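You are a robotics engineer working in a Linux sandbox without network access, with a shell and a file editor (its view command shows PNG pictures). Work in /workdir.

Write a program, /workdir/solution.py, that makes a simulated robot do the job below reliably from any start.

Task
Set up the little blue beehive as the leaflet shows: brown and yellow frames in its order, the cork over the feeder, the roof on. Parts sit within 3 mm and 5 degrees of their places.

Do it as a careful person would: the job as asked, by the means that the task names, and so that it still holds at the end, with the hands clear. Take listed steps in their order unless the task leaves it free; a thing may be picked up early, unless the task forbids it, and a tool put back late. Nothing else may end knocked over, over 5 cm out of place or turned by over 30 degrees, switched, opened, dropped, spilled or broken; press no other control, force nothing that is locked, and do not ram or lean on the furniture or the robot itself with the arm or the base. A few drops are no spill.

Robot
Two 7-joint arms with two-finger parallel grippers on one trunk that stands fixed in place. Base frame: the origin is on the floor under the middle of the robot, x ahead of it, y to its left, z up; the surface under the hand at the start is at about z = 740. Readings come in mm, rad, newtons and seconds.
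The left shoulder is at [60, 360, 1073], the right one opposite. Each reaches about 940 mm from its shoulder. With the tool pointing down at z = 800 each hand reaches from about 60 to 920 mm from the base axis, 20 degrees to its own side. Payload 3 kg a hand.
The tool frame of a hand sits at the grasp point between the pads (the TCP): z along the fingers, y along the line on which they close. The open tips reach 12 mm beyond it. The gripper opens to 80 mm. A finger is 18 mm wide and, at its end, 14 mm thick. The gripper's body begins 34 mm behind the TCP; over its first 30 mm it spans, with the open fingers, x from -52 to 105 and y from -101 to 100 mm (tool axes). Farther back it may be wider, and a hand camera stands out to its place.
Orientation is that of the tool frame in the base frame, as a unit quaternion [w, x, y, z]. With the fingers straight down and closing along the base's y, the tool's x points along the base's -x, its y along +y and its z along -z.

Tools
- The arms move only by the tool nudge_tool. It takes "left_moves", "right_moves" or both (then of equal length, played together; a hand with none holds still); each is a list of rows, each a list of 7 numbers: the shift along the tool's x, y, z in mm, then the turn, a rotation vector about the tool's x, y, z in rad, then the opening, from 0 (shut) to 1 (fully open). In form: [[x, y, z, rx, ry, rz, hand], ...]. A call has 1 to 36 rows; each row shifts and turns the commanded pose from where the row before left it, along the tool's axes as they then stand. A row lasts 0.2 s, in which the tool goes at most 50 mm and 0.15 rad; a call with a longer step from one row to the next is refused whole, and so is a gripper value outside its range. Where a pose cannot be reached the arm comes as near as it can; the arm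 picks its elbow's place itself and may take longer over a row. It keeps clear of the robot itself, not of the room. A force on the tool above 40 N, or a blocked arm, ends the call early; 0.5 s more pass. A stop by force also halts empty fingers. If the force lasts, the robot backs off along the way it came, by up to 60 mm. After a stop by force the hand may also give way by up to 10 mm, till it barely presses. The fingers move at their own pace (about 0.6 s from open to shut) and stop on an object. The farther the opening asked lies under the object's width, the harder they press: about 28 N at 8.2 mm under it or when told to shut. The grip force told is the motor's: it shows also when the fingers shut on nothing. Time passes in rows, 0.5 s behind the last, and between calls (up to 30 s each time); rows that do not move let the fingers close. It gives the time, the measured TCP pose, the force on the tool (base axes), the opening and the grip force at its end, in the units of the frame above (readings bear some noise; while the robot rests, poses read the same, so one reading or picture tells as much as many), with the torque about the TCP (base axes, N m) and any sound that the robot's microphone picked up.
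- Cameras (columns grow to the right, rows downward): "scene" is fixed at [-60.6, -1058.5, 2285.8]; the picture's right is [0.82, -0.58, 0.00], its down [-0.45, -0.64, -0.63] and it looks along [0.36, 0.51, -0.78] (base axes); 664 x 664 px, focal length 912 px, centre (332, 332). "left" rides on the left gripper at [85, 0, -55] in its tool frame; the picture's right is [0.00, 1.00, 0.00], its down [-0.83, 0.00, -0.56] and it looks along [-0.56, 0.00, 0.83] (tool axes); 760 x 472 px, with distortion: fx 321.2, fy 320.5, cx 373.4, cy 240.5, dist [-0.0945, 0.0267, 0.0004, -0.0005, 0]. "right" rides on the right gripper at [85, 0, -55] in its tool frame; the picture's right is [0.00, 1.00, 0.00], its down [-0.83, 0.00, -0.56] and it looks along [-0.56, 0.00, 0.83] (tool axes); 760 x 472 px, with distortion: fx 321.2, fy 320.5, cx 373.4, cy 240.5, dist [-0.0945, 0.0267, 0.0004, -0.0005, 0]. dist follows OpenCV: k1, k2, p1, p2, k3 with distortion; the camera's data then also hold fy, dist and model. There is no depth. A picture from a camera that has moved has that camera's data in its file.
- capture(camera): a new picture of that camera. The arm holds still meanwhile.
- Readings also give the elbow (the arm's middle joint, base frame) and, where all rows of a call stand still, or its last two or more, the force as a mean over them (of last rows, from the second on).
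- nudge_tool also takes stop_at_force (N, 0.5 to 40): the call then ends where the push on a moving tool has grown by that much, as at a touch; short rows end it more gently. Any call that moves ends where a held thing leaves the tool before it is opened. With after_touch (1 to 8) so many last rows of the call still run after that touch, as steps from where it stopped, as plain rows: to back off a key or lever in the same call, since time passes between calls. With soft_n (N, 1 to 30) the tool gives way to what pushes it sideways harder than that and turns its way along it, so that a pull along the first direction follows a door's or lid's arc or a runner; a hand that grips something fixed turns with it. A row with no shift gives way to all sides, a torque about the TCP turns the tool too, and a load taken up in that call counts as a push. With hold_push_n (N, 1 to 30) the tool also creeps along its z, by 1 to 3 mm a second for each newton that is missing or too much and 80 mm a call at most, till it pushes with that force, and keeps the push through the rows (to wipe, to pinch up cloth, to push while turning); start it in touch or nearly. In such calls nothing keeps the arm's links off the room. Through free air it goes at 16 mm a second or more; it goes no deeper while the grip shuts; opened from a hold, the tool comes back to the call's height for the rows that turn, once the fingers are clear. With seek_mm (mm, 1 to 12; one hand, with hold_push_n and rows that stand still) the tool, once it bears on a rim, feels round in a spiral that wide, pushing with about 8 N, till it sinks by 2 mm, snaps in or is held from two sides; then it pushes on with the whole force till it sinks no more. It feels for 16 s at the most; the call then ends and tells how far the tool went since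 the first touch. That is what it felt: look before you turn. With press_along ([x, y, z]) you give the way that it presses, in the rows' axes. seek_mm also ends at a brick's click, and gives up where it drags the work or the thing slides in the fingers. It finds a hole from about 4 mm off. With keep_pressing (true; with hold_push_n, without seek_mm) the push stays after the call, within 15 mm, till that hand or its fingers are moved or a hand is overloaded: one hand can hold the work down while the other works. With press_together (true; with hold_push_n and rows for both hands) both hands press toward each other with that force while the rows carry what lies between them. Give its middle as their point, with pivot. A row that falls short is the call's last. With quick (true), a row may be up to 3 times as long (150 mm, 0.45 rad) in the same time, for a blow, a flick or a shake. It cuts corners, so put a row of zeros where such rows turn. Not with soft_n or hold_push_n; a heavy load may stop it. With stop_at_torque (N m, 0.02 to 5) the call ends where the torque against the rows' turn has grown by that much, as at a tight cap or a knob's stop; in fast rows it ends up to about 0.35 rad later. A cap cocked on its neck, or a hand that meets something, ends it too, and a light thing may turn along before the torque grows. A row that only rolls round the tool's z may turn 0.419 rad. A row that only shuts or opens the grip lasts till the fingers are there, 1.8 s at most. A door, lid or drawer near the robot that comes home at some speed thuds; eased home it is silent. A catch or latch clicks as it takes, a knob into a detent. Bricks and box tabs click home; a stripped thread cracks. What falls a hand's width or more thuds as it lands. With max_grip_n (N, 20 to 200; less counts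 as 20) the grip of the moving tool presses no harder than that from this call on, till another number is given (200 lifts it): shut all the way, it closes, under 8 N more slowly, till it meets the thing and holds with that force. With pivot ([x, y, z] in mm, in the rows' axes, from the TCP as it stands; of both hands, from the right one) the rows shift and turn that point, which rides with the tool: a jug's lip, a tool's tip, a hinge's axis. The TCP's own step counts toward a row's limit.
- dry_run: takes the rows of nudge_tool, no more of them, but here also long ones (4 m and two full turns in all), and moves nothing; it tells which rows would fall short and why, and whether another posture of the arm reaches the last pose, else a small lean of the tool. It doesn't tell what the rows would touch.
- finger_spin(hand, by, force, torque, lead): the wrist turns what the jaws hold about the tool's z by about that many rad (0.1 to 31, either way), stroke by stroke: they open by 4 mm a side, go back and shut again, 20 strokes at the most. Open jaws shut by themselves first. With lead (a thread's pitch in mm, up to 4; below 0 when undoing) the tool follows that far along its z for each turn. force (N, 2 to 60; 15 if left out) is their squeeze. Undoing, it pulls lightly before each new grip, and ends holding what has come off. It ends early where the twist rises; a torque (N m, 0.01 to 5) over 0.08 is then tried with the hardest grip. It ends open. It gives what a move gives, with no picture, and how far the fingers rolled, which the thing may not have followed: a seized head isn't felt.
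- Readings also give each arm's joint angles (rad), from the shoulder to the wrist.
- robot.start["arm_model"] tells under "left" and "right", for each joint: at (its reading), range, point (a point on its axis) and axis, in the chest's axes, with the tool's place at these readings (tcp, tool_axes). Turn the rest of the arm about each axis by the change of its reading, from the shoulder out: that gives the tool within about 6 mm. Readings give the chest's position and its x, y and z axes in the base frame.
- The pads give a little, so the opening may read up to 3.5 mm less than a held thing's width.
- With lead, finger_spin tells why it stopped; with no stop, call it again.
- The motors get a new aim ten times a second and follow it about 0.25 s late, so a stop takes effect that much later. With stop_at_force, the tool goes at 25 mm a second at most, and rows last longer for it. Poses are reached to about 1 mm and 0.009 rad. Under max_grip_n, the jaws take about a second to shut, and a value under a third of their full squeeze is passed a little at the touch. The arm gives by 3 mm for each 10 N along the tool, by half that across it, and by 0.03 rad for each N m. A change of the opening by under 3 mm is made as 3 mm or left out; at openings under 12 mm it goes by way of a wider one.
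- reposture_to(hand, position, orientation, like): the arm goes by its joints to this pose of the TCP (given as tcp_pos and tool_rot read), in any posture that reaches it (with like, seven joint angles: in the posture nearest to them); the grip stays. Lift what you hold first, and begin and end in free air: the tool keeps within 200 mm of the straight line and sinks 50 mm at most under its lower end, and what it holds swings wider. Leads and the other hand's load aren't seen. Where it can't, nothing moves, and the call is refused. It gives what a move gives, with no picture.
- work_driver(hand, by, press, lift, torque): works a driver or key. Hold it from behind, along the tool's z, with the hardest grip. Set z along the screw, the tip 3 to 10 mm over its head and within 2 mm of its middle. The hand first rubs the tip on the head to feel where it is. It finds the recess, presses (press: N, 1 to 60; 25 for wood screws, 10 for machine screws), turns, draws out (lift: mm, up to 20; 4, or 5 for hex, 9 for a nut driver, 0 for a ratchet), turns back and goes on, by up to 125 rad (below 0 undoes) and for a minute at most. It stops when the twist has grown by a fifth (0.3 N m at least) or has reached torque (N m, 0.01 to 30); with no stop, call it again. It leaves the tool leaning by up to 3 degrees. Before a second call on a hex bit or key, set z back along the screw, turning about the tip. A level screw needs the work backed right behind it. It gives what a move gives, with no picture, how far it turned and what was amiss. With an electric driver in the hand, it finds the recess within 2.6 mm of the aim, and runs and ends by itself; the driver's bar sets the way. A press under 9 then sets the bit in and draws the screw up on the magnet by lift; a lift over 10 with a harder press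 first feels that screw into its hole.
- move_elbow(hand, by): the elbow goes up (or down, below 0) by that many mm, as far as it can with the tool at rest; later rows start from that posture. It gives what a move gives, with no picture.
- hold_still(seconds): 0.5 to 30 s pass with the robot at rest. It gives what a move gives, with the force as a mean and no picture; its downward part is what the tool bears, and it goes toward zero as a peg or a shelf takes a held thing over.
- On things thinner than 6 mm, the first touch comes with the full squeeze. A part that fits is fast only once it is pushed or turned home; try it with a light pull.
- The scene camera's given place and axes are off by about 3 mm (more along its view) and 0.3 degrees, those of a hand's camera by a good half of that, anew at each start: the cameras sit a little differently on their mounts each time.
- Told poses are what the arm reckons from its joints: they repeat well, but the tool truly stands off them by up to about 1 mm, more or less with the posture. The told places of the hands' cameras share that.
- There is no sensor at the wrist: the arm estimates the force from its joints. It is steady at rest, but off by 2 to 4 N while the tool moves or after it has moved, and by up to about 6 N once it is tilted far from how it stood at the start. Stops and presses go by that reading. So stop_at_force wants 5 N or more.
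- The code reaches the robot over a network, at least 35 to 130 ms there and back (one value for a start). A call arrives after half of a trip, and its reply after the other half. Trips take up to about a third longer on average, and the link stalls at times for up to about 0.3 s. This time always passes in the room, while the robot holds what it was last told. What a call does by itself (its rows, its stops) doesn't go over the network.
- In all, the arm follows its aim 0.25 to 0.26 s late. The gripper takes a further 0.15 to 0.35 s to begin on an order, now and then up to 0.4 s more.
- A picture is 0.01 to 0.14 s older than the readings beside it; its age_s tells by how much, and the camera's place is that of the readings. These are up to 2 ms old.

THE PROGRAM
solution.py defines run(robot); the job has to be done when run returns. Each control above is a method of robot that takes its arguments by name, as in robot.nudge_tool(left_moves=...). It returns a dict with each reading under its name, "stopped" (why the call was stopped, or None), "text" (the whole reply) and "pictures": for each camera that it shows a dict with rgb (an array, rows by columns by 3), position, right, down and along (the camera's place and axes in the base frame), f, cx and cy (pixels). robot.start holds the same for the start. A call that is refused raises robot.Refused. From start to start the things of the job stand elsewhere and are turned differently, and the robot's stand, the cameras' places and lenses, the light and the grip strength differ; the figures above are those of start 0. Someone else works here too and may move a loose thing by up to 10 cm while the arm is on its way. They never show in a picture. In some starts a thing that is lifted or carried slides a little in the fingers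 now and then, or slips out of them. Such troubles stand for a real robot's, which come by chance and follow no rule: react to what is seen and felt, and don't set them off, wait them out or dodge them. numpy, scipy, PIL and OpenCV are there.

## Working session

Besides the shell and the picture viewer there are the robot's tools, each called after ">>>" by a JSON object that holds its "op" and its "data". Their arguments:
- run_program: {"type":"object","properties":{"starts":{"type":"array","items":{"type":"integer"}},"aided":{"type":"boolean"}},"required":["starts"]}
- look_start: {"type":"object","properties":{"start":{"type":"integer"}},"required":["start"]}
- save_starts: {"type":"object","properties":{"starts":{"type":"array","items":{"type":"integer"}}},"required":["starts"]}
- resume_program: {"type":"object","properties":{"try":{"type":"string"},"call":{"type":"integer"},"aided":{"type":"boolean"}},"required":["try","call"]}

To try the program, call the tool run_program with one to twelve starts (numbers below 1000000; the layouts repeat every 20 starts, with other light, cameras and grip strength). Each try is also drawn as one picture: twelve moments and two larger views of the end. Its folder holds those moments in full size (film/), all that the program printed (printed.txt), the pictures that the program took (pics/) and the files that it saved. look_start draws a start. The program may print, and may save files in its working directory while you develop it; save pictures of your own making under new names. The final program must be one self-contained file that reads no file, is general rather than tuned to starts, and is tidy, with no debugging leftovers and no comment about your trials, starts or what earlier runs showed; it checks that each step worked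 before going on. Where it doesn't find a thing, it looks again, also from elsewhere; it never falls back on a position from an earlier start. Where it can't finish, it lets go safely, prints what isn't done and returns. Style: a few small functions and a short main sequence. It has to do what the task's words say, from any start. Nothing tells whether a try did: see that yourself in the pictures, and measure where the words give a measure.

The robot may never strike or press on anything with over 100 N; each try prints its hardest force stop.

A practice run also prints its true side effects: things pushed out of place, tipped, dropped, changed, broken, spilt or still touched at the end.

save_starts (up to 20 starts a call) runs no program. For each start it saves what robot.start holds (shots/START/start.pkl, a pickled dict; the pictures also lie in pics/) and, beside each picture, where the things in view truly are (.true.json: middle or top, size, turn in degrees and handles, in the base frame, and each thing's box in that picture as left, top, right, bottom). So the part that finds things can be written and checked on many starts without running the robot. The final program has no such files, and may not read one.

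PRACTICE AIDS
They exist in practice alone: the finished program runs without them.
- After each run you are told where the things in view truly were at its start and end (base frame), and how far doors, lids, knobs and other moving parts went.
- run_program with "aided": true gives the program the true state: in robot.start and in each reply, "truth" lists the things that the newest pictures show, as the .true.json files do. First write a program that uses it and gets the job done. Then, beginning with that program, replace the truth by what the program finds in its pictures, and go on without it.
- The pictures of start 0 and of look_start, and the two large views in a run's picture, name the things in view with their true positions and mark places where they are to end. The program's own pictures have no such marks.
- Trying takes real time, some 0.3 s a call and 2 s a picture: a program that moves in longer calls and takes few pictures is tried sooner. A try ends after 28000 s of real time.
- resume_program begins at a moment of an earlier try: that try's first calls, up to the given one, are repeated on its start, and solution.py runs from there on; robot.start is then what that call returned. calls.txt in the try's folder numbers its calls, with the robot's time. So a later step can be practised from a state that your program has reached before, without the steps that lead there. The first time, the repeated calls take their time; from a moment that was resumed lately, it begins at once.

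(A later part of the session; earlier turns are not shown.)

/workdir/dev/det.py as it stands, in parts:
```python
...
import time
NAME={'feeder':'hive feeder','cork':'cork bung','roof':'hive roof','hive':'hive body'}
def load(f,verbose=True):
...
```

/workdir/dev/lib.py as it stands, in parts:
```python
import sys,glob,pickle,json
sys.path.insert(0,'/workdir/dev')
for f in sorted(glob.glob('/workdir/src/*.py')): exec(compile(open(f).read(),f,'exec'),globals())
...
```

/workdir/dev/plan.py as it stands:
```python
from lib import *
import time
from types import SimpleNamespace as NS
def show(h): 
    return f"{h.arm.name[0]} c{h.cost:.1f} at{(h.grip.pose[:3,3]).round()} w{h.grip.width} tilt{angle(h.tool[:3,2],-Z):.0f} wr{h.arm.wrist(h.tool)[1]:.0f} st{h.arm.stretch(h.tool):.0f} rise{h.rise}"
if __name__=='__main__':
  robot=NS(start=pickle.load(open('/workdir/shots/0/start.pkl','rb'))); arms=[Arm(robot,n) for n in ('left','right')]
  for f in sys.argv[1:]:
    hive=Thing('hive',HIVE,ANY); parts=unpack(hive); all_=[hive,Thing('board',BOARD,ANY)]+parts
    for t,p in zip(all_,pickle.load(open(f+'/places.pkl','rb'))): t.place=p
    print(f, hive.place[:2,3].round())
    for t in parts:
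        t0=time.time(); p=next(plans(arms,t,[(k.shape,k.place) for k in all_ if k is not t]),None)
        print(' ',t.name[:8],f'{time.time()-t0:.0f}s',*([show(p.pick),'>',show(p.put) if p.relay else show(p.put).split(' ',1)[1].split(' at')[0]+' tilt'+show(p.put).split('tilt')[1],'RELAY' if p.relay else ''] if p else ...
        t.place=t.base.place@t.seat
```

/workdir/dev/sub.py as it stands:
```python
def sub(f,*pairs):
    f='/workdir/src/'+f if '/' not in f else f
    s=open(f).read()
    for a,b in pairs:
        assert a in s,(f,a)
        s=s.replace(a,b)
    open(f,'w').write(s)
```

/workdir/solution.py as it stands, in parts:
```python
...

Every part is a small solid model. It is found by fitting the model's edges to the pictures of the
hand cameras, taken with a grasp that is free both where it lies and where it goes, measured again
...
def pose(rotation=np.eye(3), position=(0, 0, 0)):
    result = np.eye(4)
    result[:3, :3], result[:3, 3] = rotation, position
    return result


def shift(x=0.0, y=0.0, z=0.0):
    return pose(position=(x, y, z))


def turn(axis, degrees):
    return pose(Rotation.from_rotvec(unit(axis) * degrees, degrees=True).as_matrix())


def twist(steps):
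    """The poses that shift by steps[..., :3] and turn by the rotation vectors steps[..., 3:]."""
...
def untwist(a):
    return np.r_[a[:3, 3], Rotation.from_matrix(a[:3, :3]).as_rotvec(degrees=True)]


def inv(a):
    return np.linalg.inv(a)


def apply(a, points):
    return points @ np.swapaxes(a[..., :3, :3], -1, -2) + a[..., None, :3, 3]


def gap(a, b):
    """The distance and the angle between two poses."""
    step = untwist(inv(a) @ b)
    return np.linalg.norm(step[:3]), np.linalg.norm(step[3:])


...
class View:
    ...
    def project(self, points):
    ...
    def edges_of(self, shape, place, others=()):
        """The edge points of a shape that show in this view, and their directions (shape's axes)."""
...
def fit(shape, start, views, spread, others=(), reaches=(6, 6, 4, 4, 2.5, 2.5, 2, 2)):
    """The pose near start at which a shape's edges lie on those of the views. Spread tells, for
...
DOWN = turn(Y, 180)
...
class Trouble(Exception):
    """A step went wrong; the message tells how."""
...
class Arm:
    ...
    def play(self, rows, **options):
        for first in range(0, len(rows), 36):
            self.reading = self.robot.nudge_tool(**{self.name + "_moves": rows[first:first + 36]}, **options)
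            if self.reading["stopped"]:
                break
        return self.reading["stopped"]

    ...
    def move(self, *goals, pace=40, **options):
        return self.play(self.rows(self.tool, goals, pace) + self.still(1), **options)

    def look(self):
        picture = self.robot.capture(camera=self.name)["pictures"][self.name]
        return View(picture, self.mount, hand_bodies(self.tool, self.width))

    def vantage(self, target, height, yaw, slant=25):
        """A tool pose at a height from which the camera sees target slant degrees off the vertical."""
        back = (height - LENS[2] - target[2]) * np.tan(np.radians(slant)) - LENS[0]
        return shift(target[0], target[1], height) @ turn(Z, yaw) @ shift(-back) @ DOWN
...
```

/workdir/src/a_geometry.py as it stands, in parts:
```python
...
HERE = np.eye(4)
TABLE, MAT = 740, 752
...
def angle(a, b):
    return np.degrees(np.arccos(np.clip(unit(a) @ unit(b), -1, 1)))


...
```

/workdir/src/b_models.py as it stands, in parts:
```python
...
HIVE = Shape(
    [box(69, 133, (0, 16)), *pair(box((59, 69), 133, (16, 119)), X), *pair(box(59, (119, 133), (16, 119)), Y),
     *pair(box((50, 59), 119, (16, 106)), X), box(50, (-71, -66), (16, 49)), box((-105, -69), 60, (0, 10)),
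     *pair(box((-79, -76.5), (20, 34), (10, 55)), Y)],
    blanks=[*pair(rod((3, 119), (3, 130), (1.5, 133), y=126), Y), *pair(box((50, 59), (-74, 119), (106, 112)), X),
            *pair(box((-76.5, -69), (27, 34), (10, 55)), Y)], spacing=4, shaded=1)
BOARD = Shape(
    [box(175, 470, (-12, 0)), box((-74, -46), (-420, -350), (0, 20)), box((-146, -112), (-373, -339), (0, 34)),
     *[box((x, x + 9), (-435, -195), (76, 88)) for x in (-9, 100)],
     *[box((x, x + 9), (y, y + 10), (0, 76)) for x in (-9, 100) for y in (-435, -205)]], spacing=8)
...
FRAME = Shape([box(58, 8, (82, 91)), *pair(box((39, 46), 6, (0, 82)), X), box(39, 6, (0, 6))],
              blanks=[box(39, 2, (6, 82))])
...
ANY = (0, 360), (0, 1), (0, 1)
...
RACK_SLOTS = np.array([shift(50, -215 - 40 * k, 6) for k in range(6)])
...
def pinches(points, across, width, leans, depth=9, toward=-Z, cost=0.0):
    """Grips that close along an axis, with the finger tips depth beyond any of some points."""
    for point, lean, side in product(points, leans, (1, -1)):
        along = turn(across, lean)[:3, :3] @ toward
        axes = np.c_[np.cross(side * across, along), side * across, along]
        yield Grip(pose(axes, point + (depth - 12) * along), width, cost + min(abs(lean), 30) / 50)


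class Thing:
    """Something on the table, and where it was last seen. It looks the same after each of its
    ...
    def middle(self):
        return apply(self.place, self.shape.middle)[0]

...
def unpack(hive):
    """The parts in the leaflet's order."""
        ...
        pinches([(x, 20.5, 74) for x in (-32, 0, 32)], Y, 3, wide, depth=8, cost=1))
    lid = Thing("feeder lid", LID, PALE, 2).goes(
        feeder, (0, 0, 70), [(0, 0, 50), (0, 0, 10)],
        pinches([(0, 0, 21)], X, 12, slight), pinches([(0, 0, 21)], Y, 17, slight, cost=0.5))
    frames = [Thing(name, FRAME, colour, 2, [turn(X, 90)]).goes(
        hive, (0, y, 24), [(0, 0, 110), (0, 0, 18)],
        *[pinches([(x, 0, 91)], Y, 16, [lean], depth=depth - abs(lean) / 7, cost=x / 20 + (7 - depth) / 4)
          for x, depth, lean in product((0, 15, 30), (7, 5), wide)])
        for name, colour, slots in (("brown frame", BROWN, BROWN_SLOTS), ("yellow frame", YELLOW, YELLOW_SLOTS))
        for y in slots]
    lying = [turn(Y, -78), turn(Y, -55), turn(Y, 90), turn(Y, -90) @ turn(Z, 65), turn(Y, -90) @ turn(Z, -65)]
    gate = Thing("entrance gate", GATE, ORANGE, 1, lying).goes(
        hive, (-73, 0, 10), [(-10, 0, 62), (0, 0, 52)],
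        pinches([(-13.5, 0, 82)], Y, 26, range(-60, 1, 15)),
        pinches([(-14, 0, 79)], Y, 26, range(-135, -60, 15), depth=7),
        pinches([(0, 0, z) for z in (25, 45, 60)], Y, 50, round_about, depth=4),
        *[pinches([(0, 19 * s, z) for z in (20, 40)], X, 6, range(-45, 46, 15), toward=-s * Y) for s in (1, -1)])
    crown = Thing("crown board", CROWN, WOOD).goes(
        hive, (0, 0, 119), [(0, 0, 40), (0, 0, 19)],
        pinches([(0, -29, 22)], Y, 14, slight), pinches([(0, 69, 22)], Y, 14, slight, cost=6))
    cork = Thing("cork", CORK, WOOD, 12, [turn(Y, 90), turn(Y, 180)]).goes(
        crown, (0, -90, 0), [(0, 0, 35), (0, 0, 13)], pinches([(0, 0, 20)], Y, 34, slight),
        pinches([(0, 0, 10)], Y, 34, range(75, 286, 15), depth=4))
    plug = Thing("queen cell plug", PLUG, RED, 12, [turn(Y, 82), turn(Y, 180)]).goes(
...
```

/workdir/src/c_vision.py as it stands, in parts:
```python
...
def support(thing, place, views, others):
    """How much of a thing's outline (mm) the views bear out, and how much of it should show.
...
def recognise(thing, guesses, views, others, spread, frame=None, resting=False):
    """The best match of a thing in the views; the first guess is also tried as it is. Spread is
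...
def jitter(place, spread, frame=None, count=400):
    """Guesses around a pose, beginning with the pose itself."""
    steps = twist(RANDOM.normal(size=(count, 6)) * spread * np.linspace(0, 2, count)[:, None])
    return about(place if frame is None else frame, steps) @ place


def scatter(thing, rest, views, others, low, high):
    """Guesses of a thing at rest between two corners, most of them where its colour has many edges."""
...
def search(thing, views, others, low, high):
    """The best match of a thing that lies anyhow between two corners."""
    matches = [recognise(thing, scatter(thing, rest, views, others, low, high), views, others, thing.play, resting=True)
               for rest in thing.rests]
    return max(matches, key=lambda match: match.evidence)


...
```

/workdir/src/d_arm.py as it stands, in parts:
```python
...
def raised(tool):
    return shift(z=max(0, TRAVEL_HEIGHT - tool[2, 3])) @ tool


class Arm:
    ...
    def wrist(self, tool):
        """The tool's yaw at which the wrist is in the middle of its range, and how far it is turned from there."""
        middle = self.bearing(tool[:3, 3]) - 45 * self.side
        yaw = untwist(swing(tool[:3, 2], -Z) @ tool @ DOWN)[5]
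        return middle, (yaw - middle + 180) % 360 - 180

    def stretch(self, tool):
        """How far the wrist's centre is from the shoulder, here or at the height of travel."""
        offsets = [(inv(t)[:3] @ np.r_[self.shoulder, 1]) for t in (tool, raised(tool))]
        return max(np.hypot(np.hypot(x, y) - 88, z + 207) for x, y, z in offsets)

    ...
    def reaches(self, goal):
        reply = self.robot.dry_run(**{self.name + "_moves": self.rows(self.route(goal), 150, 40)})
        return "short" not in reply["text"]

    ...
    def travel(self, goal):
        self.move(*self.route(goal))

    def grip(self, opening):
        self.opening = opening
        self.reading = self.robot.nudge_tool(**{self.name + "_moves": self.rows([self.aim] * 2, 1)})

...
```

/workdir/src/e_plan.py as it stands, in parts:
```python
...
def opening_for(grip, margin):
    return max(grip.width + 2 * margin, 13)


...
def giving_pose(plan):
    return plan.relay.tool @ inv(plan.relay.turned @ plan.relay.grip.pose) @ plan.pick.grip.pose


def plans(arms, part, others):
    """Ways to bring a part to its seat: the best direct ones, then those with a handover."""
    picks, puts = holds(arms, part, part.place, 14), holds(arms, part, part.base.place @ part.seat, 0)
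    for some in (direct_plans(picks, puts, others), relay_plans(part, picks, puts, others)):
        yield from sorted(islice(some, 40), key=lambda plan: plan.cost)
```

```bash
cd /workdir && python3 - <<'E'
import sys; sys.path.insert(0,'/workdir/dev')
from sub import sub
sub('b_models.py',("""        pinches([(-13.5, 0, 82)], Y, 26, range(-60, 1, 15)),
        pinches([(-14, 0, 79)], Y, 26, range(-135, -60, 15), depth=7),
""","""        pinches([(-13.5, 0, 82)], Y, 25, [0]), pinches([(-15, 0, 80)], Y, 25, range(-135, 0, 15), depth=7),
"""),("for z in (25, 45, 60)]","for z in (25, 40, 55, 65)]"))
E
cat > src/f_job.py <<'E'


# ---------------------------------------------------------------- the job

FOUND = 0.33
ON_THE_MAT = np.array([3, 3, 0.3, 0.1, 0.1, 1])
IN_THE_FINGERS = np.array([3, 0.4, 3, 0.7, 4, 0.5])
LET_GO = np.array([2, 2, 2, 2, 2, 2])


def seat_error(part):
    """How far a part is from its seat: sideways, upward and in angle."""
    errors = [inv(part.base.place @ part.seat) @ part.place @ turned for turned in part.turns]
    offset = apply(errors[0], part.shape.middle)[0] - part.shape.middle
    turned = angle(errors[0][:3, 2], Z) if part.round else min(gap(HERE, error)[1] for error in errors)
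    return np.hypot(*offset[:2]), offset[2], turned


def seated(part):
    sideways, upward, turned = seat_error(part)
    return sideways < 3 and abs(upward) < 3 and turned < (8 if part.round else 4)


class Job:
    def __init__(self, robot):
        self.arms = Arm(robot, "left"), Arm(robot, "right")
        self.hive, self.board = Thing("hive", HIVE, ANY), Thing("board", BOARD, ANY)
        self.parts = unpack(self.hive)
        self.holding = None

    def others(self, thing):
        return [(t.shape, t.place) for t in (self.hive, self.board, *self.parts) if t is not thing and t.place is not None]

    def use(self, arm):
        """Sends the other arm out of the way."""
        for other in self.arms:
            if other is not arm and other.aim is not other.home:
                other.travel(other.home)
        return arm

    # ------------------------------------------------------------ finding things

    def overview(self, arm, attempt):
        """Two views of an arm's half of the table, from other places at each attempt."""
        views = []
        for y in (400, 130):
            x, yaw = ((570, 0), (480, 20), (650, -20))[attempt % 3]
            self.use(arm).travel(shift(x, y * arm.side, 1090) @ turn(Z, yaw) @ turn(Y, 14) @ DOWN)
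            views.append(arm.look())
        return views

    def look_around(self, arm, target, height, yaws):
        views = []
        for yaw in yaws:
            self.use(arm).travel(arm.vantage(target, height, yaw))
            views.append(arm.look())
        return views

    def find_hive(self, views):
        guesses = scatter(self.hive, HERE, views, [], (450, -300, MAT), (950, 300, MAT))
        self.hive.place = recognise(self.hive, guesses, views, [], 2 * ON_THE_MAT).place

    def survey(self):
        """Finds everything, and learns on the hive how each camera sits on its mount."""
        for attempt in range(3):
            sides = {arm: self.overview(arm, attempt) for arm in self.arms}
            self.find_hive([views[1] for views in sides.values()])
            if all(self.calibrate(arm, sides[arm]) for arm in reversed(self.arms)):
                break
        else:
            raise Trouble("the hive was not found")
        near_rack, start = sides[self.arms[1]], self.hive.place @ shift(40)
        self.board.place = recognise(self.board, jitter(start, 12 * ON_THE_MAT), near_rack, self.others(None), ON_THE_MAT).place
        frames = [part for part in self.parts if part.shape is FRAME]
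        for slot in self.board.place @ RACK_SLOTS:
            free = [frame for frame in frames if frame.place is None]
            max(free, key=lambda frame: support(frame, slot, near_rack, self.others(None))[0]).place = slot
        for part in sorted(self.parts, key=lambda part: -part.shape.radius):
            if part.place is None:
                self.find(part, sides.get)

    def calibrate(self, arm, earlier):
        views = self.look_around(arm, self.hive.middle, 1010, np.array([50, -20, -90]) * arm.side)
        arm.mount, self.hive.place = calibrate(self.hive.place, views)
        for view in earlier:
            view.camera = view.told @ arm.mount
        borne, shown = support(self.hive, self.hive.place, views, [])
        return borne > FOUND * shown

    def find(self, part, views_of):
        """Searches the table for a part, the big ones' or the small ones' half first."""
        matches = []
        for arm in self.arms[::1 if part.shape.radius > 100 else -1]:
            ends = sorted((-100 * arm.side, 700 * arm.side))
            matches.append(search(part, views_of(arm), self.others(part), (330, ends[0], TABLE), (950, ends[1], MAT + 2)))
            if matches[-1].quality > FOUND:
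                break
        part.place = max(matches, key=lambda match: match.evidence).place

    def follow(self, thing, views, spread, frame=None):
        """Measures a thing near where it was; what is fitted to the hive goes with it. Tells whether it is there."""
        others, before = self.others(thing), thing.place
        place = fit(thing.shape, before, views, others, spread, before if frame is None else frame)
        borne, shown = support(thing, place, views, others)
        if borne < 0.45 * shown:
            match = recognise(thing, jitter(before, 3 * spread, frame), views, others, spread, frame)
            if match.evidence > 1.1 * max(0, borne - 0.25 * shown) + 5:
                place, (borne, shown) = match.place, support(thing, match.place, views, others)
        if borne < 0.25 * shown:
            return False
        thing.place = place
        for part in self.parts:
            if thing is self.hive and part.fitted:
                part.place = place @ inv(before) @ part.place
        return True

    def follow_base(self, part, views):
        if not self.follow(self.hive, views, ON_THE_MAT):
            raise Trouble("the hive is not where it was")
        if part.base is not self.hive and part.base.fitted:
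            self.follow(part.base, views, ON_THE_MAT / 2)

    def locate(self, part):
        """Measures a part from two sides. If it is gone, the table is searched for it."""
        for attempt in range(4):
            arm = min(self.arms, key=lambda a: np.linalg.norm(a.shoulder - part.middle) + 100 * (a.aim is a.home))
            top = apply(part.place, part.shape.corners)[:, 2].max()
            views, others = self.look_around(arm, part.middle, max(950, top + 100), (-45, 45)), self.others(part)
            if np.linalg.norm(part.middle - self.hive.middle) < 150:
                self.follow_base(part, views)
            _, quality, part.place = best = recognise(part, jitter(part.place, part.play), views, others, part.play, resting=True)
            if part.base.place is None or quality < FOUND or not seated(part):
                corners = np.r_[part.middle[:2] - 25, TABLE], np.r_[part.middle[:2] + 25, MAT + 2]
                _, quality, part.place = max(best, search(part, views, others, *corners), key=lambda match: match.evidence)
            if quality > FOUND:
                return
            self.find(part, lambda looker: self.overview(looker, attempt))
        raise Trouble(f"the {part.name} was not found")

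    # ------------------------------------------------------------ moving things

    def plan(self, part):
        for plan in islice(plans(self.arms, part, self.others(part)), 60):
            poses = [(plan.pick.arm, plan.pick.tool), (plan.put.arm, plan.put.tool)]
            if plan.relay:
                poses += [(plan.pick.arm, giving_pose(plan)), (plan.put.arm, plan.relay.tool)]
            if all(self.use(arm).reaches(tool) for arm, tool in poses):
                return plan
        raise Trouble(f"no hand can get at the {part.name}")

    def seize(self, part, hold, tool):
        """Takes a last look from close by, and shuts the fingers on a part."""
        arm, before = hold.arm, part.place
        arm.opening = opening_for(hold.grip, 4.5)
        arm.travel(tool @ APPROACH)
        if not self.follow(part, [arm.look()], part.play / 4) or gap(before, part.place)[0] > 6:
            raise Trouble(f"the {part.name} is not where it was")
        tool = shift(*(part.place - before)[:3] @ np.r_[inv(before)[:3] @ tool[:, 3], 1]) @ tool
        if not arm.move(tool @ APPROACH, tool, touch=12):
            raise Trouble(f"the fingers met something beside the {part.name}")
        arm.grip(0)
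        if not -5 < arm.width - hold.grip.width < 4:
            raise Trouble(f"the fingers missed the {part.name}")
        askew = untwist(inv(arm.tool) @ part.place @ hold.turned @ hold.grip.pose)
        return twist(askew * (IN_THE_FINGERS > 1)) @ inv(hold.grip.pose)

    def release(self, arm):
        arm.grip(max(arm.width + 6, 13))
        arm.move(arm.aim @ APPROACH)

    def hand_over(self, part, plan, held):
        giver = plan.pick.arm
        giver.travel(giving_pose(plan))
        part.place = giver.tool @ held
        if not self.follow(part, [giver.look()], IN_THE_FINGERS, giver.tool):
            raise Trouble(f"the {part.name} has left the fingers")
        held = self.seize(part, plan.relay, part.place @ plan.relay.turned @ plan.relay.grip.pose)
        self.release(giver)
        giver.move(giver.aim @ shift(z=-60))
        self.holding = plan.put.arm
        self.use(plan.put.arm)
        return held

    def sight(self, part, arm, held):
        """Measures the part in the fingers, and its base, in one picture."""
        views, part.place = [arm.look()], arm.tool @ held
        if not self.follow(part, views, IN_THE_FINGERS, arm.tool):
            raise Trouble(f"the {part.name} has left the fingers")
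        self.follow_base(part, views)
        return inv(arm.tool) @ part.place

    def put(self, part, hold, held):
        """Lowers a part into its seat, aiming anew at each stop, and lets go once it is seen to be there."""
        def tool_at(stop):
            return part.base.place @ stop @ part.seat @ hold.turned @ inv(held)

        arm, stops = hold.arm, [*part.stops, shift(z=hold.rise or -1)]
        arm.travel(tool_at(stops[0]))
        held = self.sight(part, arm, held)
        for above, below in [*zip(stops, stops[1:]), *[stops[-2:]] * 3]:
            arm.move(tool_at(above))
            arm.move(tool_at(below), touch=8)
            held = self.sight(part, arm, held)
            sideways, upward, turned = seat_error(part)
            if below is stops[-1] and sideways < 2.5 and upward < hold.rise + 2.5 and turned < 4:
                return self.release(arm)
        raise Trouble(f"the {part.name} does not go in")

    def carry(self, part):
        plan = self.plan(part)
        arm = self.use(plan.pick.arm)
        held = self.seize(part, plan.pick, plan.pick.tool)
        self.holding, self.source = arm, arm.aim
        arm.move(raised(arm.aim), pace=25)
        if plan.relay:
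            held = self.hand_over(part, plan, held)
        self.put(part, plan.put, held)
        self.holding, part.place = None, part.base.place @ part.seat @ plan.put.turned

    def let_go(self):
        """Sets down what a hand still holds, where it was taken from, and frees both hands."""
        arm, self.holding = self.holding, None
        if arm and arm.width > 1:
            arm.travel(self.source @ shift(z=-80))
            arm.move(self.source, touch=8)
        for arm in self.arms:
            if arm.opening == 0:
                self.release(arm)

    def install(self, part):
        """Brings a part to its seat and sees that it sits there."""
        for attempts_left in range(5, -1, -1):
            try:
                self.locate(part)
                part.fitted = seated(part)
                if part.fitted:
                    return
                if attempts_left:
                    self.carry(part)
            except Trouble as trouble:
                print(f"Trying again: {trouble}.")
                self.let_go()
        raise Trouble(f"the {part.name} could not be seated")


def run(robot):
    job = Job(robot)
    try:
        job.survey()
        for part in job.parts:
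            job.install(part)
    except Trouble as trouble:
        print(f"Stopped: {trouble}. Not done: {', '.join(part.name for part in job.parts if not part.fitted)}.")
    job.use(None)
E
cat > dev/debug.py <<'E'


# ---- development logging
import pickle, time, traceback
np.set_printoptions(suppress=True, precision=1, linewidth=200)
_LOG = open('log.txt', 'w'); _IMS = []; _TRUTH = []; _T0 = time.time(); _N = [0]; _STATE = {}
_NAME = {'feeder': 'hive feeder', 'cork': 'cork bung', 'roof': 'hive roof', 'hive': 'hive body', 'brown frame': 'brown comb frame', 'yellow frame': 'yellow foundation frame', 'board': 'hive parts board'}
def _log(*a): print(f'{time.time()-_T0:4.0f}s #{_N[0]}', *a, file=_LOG, flush=True)
def _err(t):
    c = [t.middle - x['centre'] for x in _TRUTH if x['name'] == _NAME.get(t.name, t.name) and 'centre' in x]
    return min(c, key=np.linalg.norm).round(1) if c else ''
def _shot(view, items, label):
    px = [view.project(apply(p, view.edges_of(t.shape, p, _STATE['job'].others(t))[0])) for t, p in items]
    im = np.ascontiguousarray((255 * (np.clip(view.rgb, 0, 255) / 255) ** .8).astype(np.uint8)[:, :, ::-1])
    for q, col in zip(px, ((255, 0, 255), (0, 255, 0), (255, 255, 0))):
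        for a in q: cv2.circle(im, tuple(np.int32(a * 16)), 12, col, -1, cv2.LINE_AA, 4)
    cv2.putText(im, f'{view.n} {label}', (5, 22), 0, .7, (0, 255, 255), 2)
    cv2.imwrite(f'v{view.n:03d}.jpg', im)
class _Robot:
    def __init__(s, r): s.r = r; s.start = r.start; s.Refused = r.Refused; s.pics = 0
    def __getattr__(s, k):
        def f(**kw):
            out = getattr(s.r, k)(**kw); _N[0] += 1
            if k == 'capture': _TRUTH[:] = out.get('truth', []); s.pics += 1; _STATE['pic'] = out['pictures'][kw['camera']]
            if k == 'nudge_tool' and out['stopped']: _log('   STOP', out['stopped'])
            if k == 'dry_run' and 'short' in out['text']: _log('   dry', out['text'][:150])
            return out
        return f
def _wrap(cls, name, after=None, before=None):
    f = getattr(cls, name)
    def g(s, *a, **k):
        if before: before(s, *a, **k)
        try: r = f(s, *a, **k)
        except Trouble as e:
            if not hasattr(e, 'told'): _log('TROUBLE in', name, e); e.told = 1
            raise
        if after: after(s, r, *a, **k)
        return r
    setattr(cls, name, g)
def _look(s, v):
    v.n = s.robot.pics; _STATE['views'] = (_STATE.get('views', []) + [v])[-2:]
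    job = _STATE['job']
    pickle.dump(dict(pic=dict(_STATE['pic']), mount=s.mount, tool=s.tool, width=s.width, call=_N[0], truth=list(_TRUTH), places=[t.place for t in (job.hive, job.board, *job.parts)]), open(f'v{v.n:03d}.pkl', 'wb'))
_wrap(Arm, 'look', _look)
def _q(s, t, views): b, n = support(t, t.place, views, s.others(t)); return f'q{b/(n+1e-9):.2f}/{n:.0f}'
def _pre(s, t, *a, **k): _STATE['before'] = t.middle
def _follow(s, r, t, views, *a):
    if t.name != 'hive' or not r or np.linalg.norm(t.middle - _STATE['before']) > 1: _log(f'   v{views[-1].n} follow', t.name, r, _q(s, t, views), 'moved', t.middle - _STATE['before'], 'err', _err(t))
    if t.name != 'hive' or not r:
        for v in views: _shot(v, [(t, t.place), (s.hive, s.hive.place)], 'follow ' + t.name)
_wrap(Job, 'follow', _follow, _pre)
def _locate(s, r, t):
    vs = _STATE['views']; _log(f'v{vs[-1].n} LOCATE', t.name, _q(s, t, vs), t.middle, 'tilt', round(angle(t.place[:3, 2], Z)), 'err', _err(t), 'seat', np.array(seat_error(t)) if seat_error(t)[0] < 30 else '')
    for v in vs: _shot(v, [(t, t.place), (s.hive, s.hive.place)], 'locate ' + t.name)
_wrap(Job, 'locate', _locate)
def _survey(s, r):
    _log('SURVEY', s.hive.place[:3, 3], s.board.place[:3, 3], [untwist(a.mount) for a in s.arms])
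    pickle.dump([t.place for t in (s.hive, s.board, *s.parts)], open('places.pkl', 'wb'))
_wrap(Job, 'survey', _survey)
_wrap(Job, 'find', lambda s, r, t, v: _log('FIND', t.name, t.middle, round(angle(t.place[:3, 2], Z))) if s.robot_ready else 0); Job.robot_ready = property(lambda s: _N[0] > 45)
def _show(h): return f"{h.arm.name[0]} c{h.cost:.1f} at{(h.grip.pose[:3,3]).round()} tilt{angle(h.tool[:3,2],-Z):.0f} wr{h.arm.wrist(h.tool)[1]:.0f} st{h.arm.stretch(h.tool):.0f} rise{h.rise}"
_wrap(Job, 'plan', lambda s, p, t: _log('  PLAN', _show(p.pick), '>', _show(p.put), 'RELAY' if p.relay else '') if p else _log('  NO PLAN'))
_wrap(Job, 'seize', lambda s, r, t, h, *a: _log('  SEIZED width', h.arm.width))
_wrap(Job, 'sight', lambda s, r, t, a, h: _log('     at', untwist(inv(t.base.place @ t.seat) @ t.place @ min(t.turns, key=lambda k: gap(t.base.place, t.place @ k)[1])), 'F', a.reading[a.name + '_ft_force']))
for _n in ('put', 'carry', 'install', 'let_go'): _wrap(Job, _n)
_init = Job.__init__
def _job(s, r): _init(s, r); _STATE['job'] = s
Job.__init__ = _job
_run = run
def run(robot):
    try: _run(_Robot(robot))
    except Exception: _log(traceback.format_exc()); raise
    _log('END')
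E
cat > dev/build.sh <<'E'
cd /workdir; if [ "$1" = final ]; then cat src/*.py > solution.py; else cat src/*.py dev/debug.py $1 > solution.py; fi; python3 -c "import ast;ast.parse(open('solution.py').read())"; wc -l solution.py
E
sh dev/build.sh
```

```text
1052 solution.py
```

>>> {"op": "run_program", "data": {"starts": [7,3], "aided": true}}

```text
start 7: the program crashed; ended at 437 s after 184 calls; force stops 0; side effects: none; picture: runs/009_start7/film.png
truly, at the start (base frame, mm): yellow foundation frame middle [745.0, -225.0, 803.0], turned -90.0 degrees; brown comb frame middle [745.0, -105.0, 803.0], turned -90.0 degrees; yellow foundation frame middle [745.0, -265.0, 803.0], turned -90.0 degrees; brown comb frame middle [745.0, -145.0, 803.0], turned -90.0 degrees; brown comb frame middle [745.0, -185.0, 803.0], turned -90.0 degrees; yellow foundation frame middle [745.0, -305.0, 803.0], turned -90.0 degrees; hive feeder middle [629.0, -116.0, 789.0], turned 150.0 degrees; feeder lid middle [467.0, -153.0, 753.0], turned -83.0 degrees; entrance gate middle [624.0, -275.0, 797.0], turned -90.0 degrees; crown board middle [517.0, 415.0, 767.0], turned -95.0 degrees; queen cell plug middle [496.0, -319.0, 763.0], turned -133.0 degrees; cork bung middle [559.0, -297.0, 764.0], turned -25.0 degrees; hive roof middle [782.0, 430.0, 784.0], turned -90.0 degrees; hive body middle [637.0, 110.0, 818.0], turned -90.0 degrees; hive parts board middle [695.0, 110.0, 793.0], turned -90.0 degrees
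truly, at the end (base frame, mm): yellow foundation frame middle [745.0, -225.0, 803.0], turned -90.0 degrees; brown comb frame middle [745.0, -105.0, 803.0], turned -90.0 degrees; yellow foundation frame middle [745.0, -265.0, 803.0], turned -90.0 degrees; brown comb frame middle [745.0, -145.0, 803.0], turned -90.0 degrees; brown comb frame middle [745.0, -185.0, 803.0], turned -90.0 degrees; yellow foundation frame middle [745.0, -305.0, 803.0], turned -90.0 degrees; hive feeder middle [629.0, -119.0, 789.0], turned 148.0 degrees; feeder lid middle [467.0, -153.0, 753.0], turned -83.0 degrees; entrance gate middle [624.0, -275.0, 797.0], turned -90.0 degrees; crown board middle [517.0, 415.0, 767.0], turned -95.0 degrees; queen cell plug middle [496.0, -319.0, 763.0], turned -133.0 degrees; cork bung middle [559.0, -297.0, 764.0], turned -25.0 degrees; hive roof middle [782.0, 430.0, 784.0], turned -90.0 degrees
Trying again: the feeder has left the fingers.
Trying again: the feeder has left the fingers.
Trying again: the feeder has left the fingers.
Trying again: the feeder has left the fingers.
Trying again: the feeder has left the fingers.
Stopped: the feeder could not be seated. Not done: feeder, feeder lid, brown frame, brown frame, brown frame, yellow frame, yellow frame, yellow frame, entrance gate, crown board, cork, queen cell plug, roof.
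Traceback (most recent call last):
  File "solution.py", line 1050, in run
    try: _run(_Robot(robot))
         ~~~~^^^^^^^^^^^^^^^
  File "solution.py", line 979, in run
    job.use(None)
    ~~~~~~~^^^^^^
  File "solution.py", line 763, in use
    other.travel(other.home)
    ~~~~~~~~~~~~^^^^^^^^^^^^
  File "solution.py", line 630, in travel
    self.move(*self.route(goal))
    ~~~~~~~~~^^^^^^^^^^^^^^^^^^^
  File "solution.py", line 626, in move
    raise Trouble(f"the {self.name} arm stopped short ({self.reading['stopped'] or 'out of reach'})")
<run_path>.Trouble: the right arm stopped short (out of reach)

start 3: the program ran to its end; ended at 549 s after 244 calls; force stops 1, the hardest at 43 N; side effects: none; picture: runs/009_start3/film.png
truly, at the start (base frame, mm): yellow foundation frame middle [745.0, -325.0, 803.0], turned -90.0 degrees; brown comb frame middle [745.0, -205.0, 803.0], turned -90.0 degrees; yellow foundation frame middle [745.0, -365.0, 803.0], turned -90.0 degrees; brown comb frame middle [745.0, -245.0, 803.0], turned -90.0 degrees; brown comb frame middle [745.0, -285.0, 803.0], turned -90.0 degrees; yellow foundation frame middle [745.0, -405.0, 803.0], turned -90.0 degrees; hive feeder middle [595.0, -190.0, 789.0], turned -90.0 degrees; feeder lid middle [479.0, -165.0, 756.0], turned 145.0 degrees; entrance gate middle [470.0, -306.0, 745.0], turned -34.0 degrees; crown board middle [551.0, 331.0, 767.0], turned -61.0 degrees; queen cell plug middle [527.0, -387.0, 765.0], turned -89.0 degrees; cork bung middle [570.0, -417.0, 764.0], turned -84.0 degrees; hive roof middle [782.0, 330.0, 784.0], turned -90.0 degrees; hive body middle [637.0, 10.0, 818.0], turned -90.0 degrees; hive leaflet middle [990.0, 245.0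, 873.0], turned -92.0 degrees
truly, at the end (base frame, mm): yellow foundation frame middle [656.0, 112.0, 823.0], turned -90.0 degrees; brown comb frame middle [656.0, 80.0, 823.0], turned -90.0 degrees; yellow foundation frame middle [746.0, -208.0, 850.0], turned -89.0 degrees; brown comb frame middle [656.0, 19.0, 823.0], turned -90.0 degrees; brown comb frame middle [656.0, -13.0, 823.0], turned -90.0 degrees; yellow foundation frame middle [745.0, -405.0, 803.0], turned -90.0 degrees; hive feeder middle [655.0, -83.0, 805.0], turned -90.0 degrees; feeder lid middle [654.0, -84.0, 849.0], turned 90.0 degrees; entrance gate middle [470.0, -306.0, 745.0], turned -34.0 degrees; crown board middle [551.0, 331.0, 767.0], turned -61.0 degrees; queen cell plug middle [527.0, -387.0, 765.0], turned -89.0 degrees; cork bung middle [570.0, -417.0, 764.0], turned -84.0 degrees; hive roof middle [782.0, 330.0, 784.0], turned -90.0 degrees
Trying again: the right arm stopped short (stopped in row 4 (right hand): the held thing left the tool; the commanded pose is now the measured one).
Trying again: the yellow frame has left the fingers.
Trying again: the right arm stopped short (stopped in row 3 (right hand): the force on the tool passed its limit at 43 N (the readings are from after the stop); the commanded pose is now the measured one).
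Stopped: the right arm stopped short (stopped in row 11 (right hand): the held thing left the tool; the commanded pose is now the measured one). Not done: yellow frame, yellow frame, yellow frame, entrance gate, crown board, cork, queen cell plug, roof.
```

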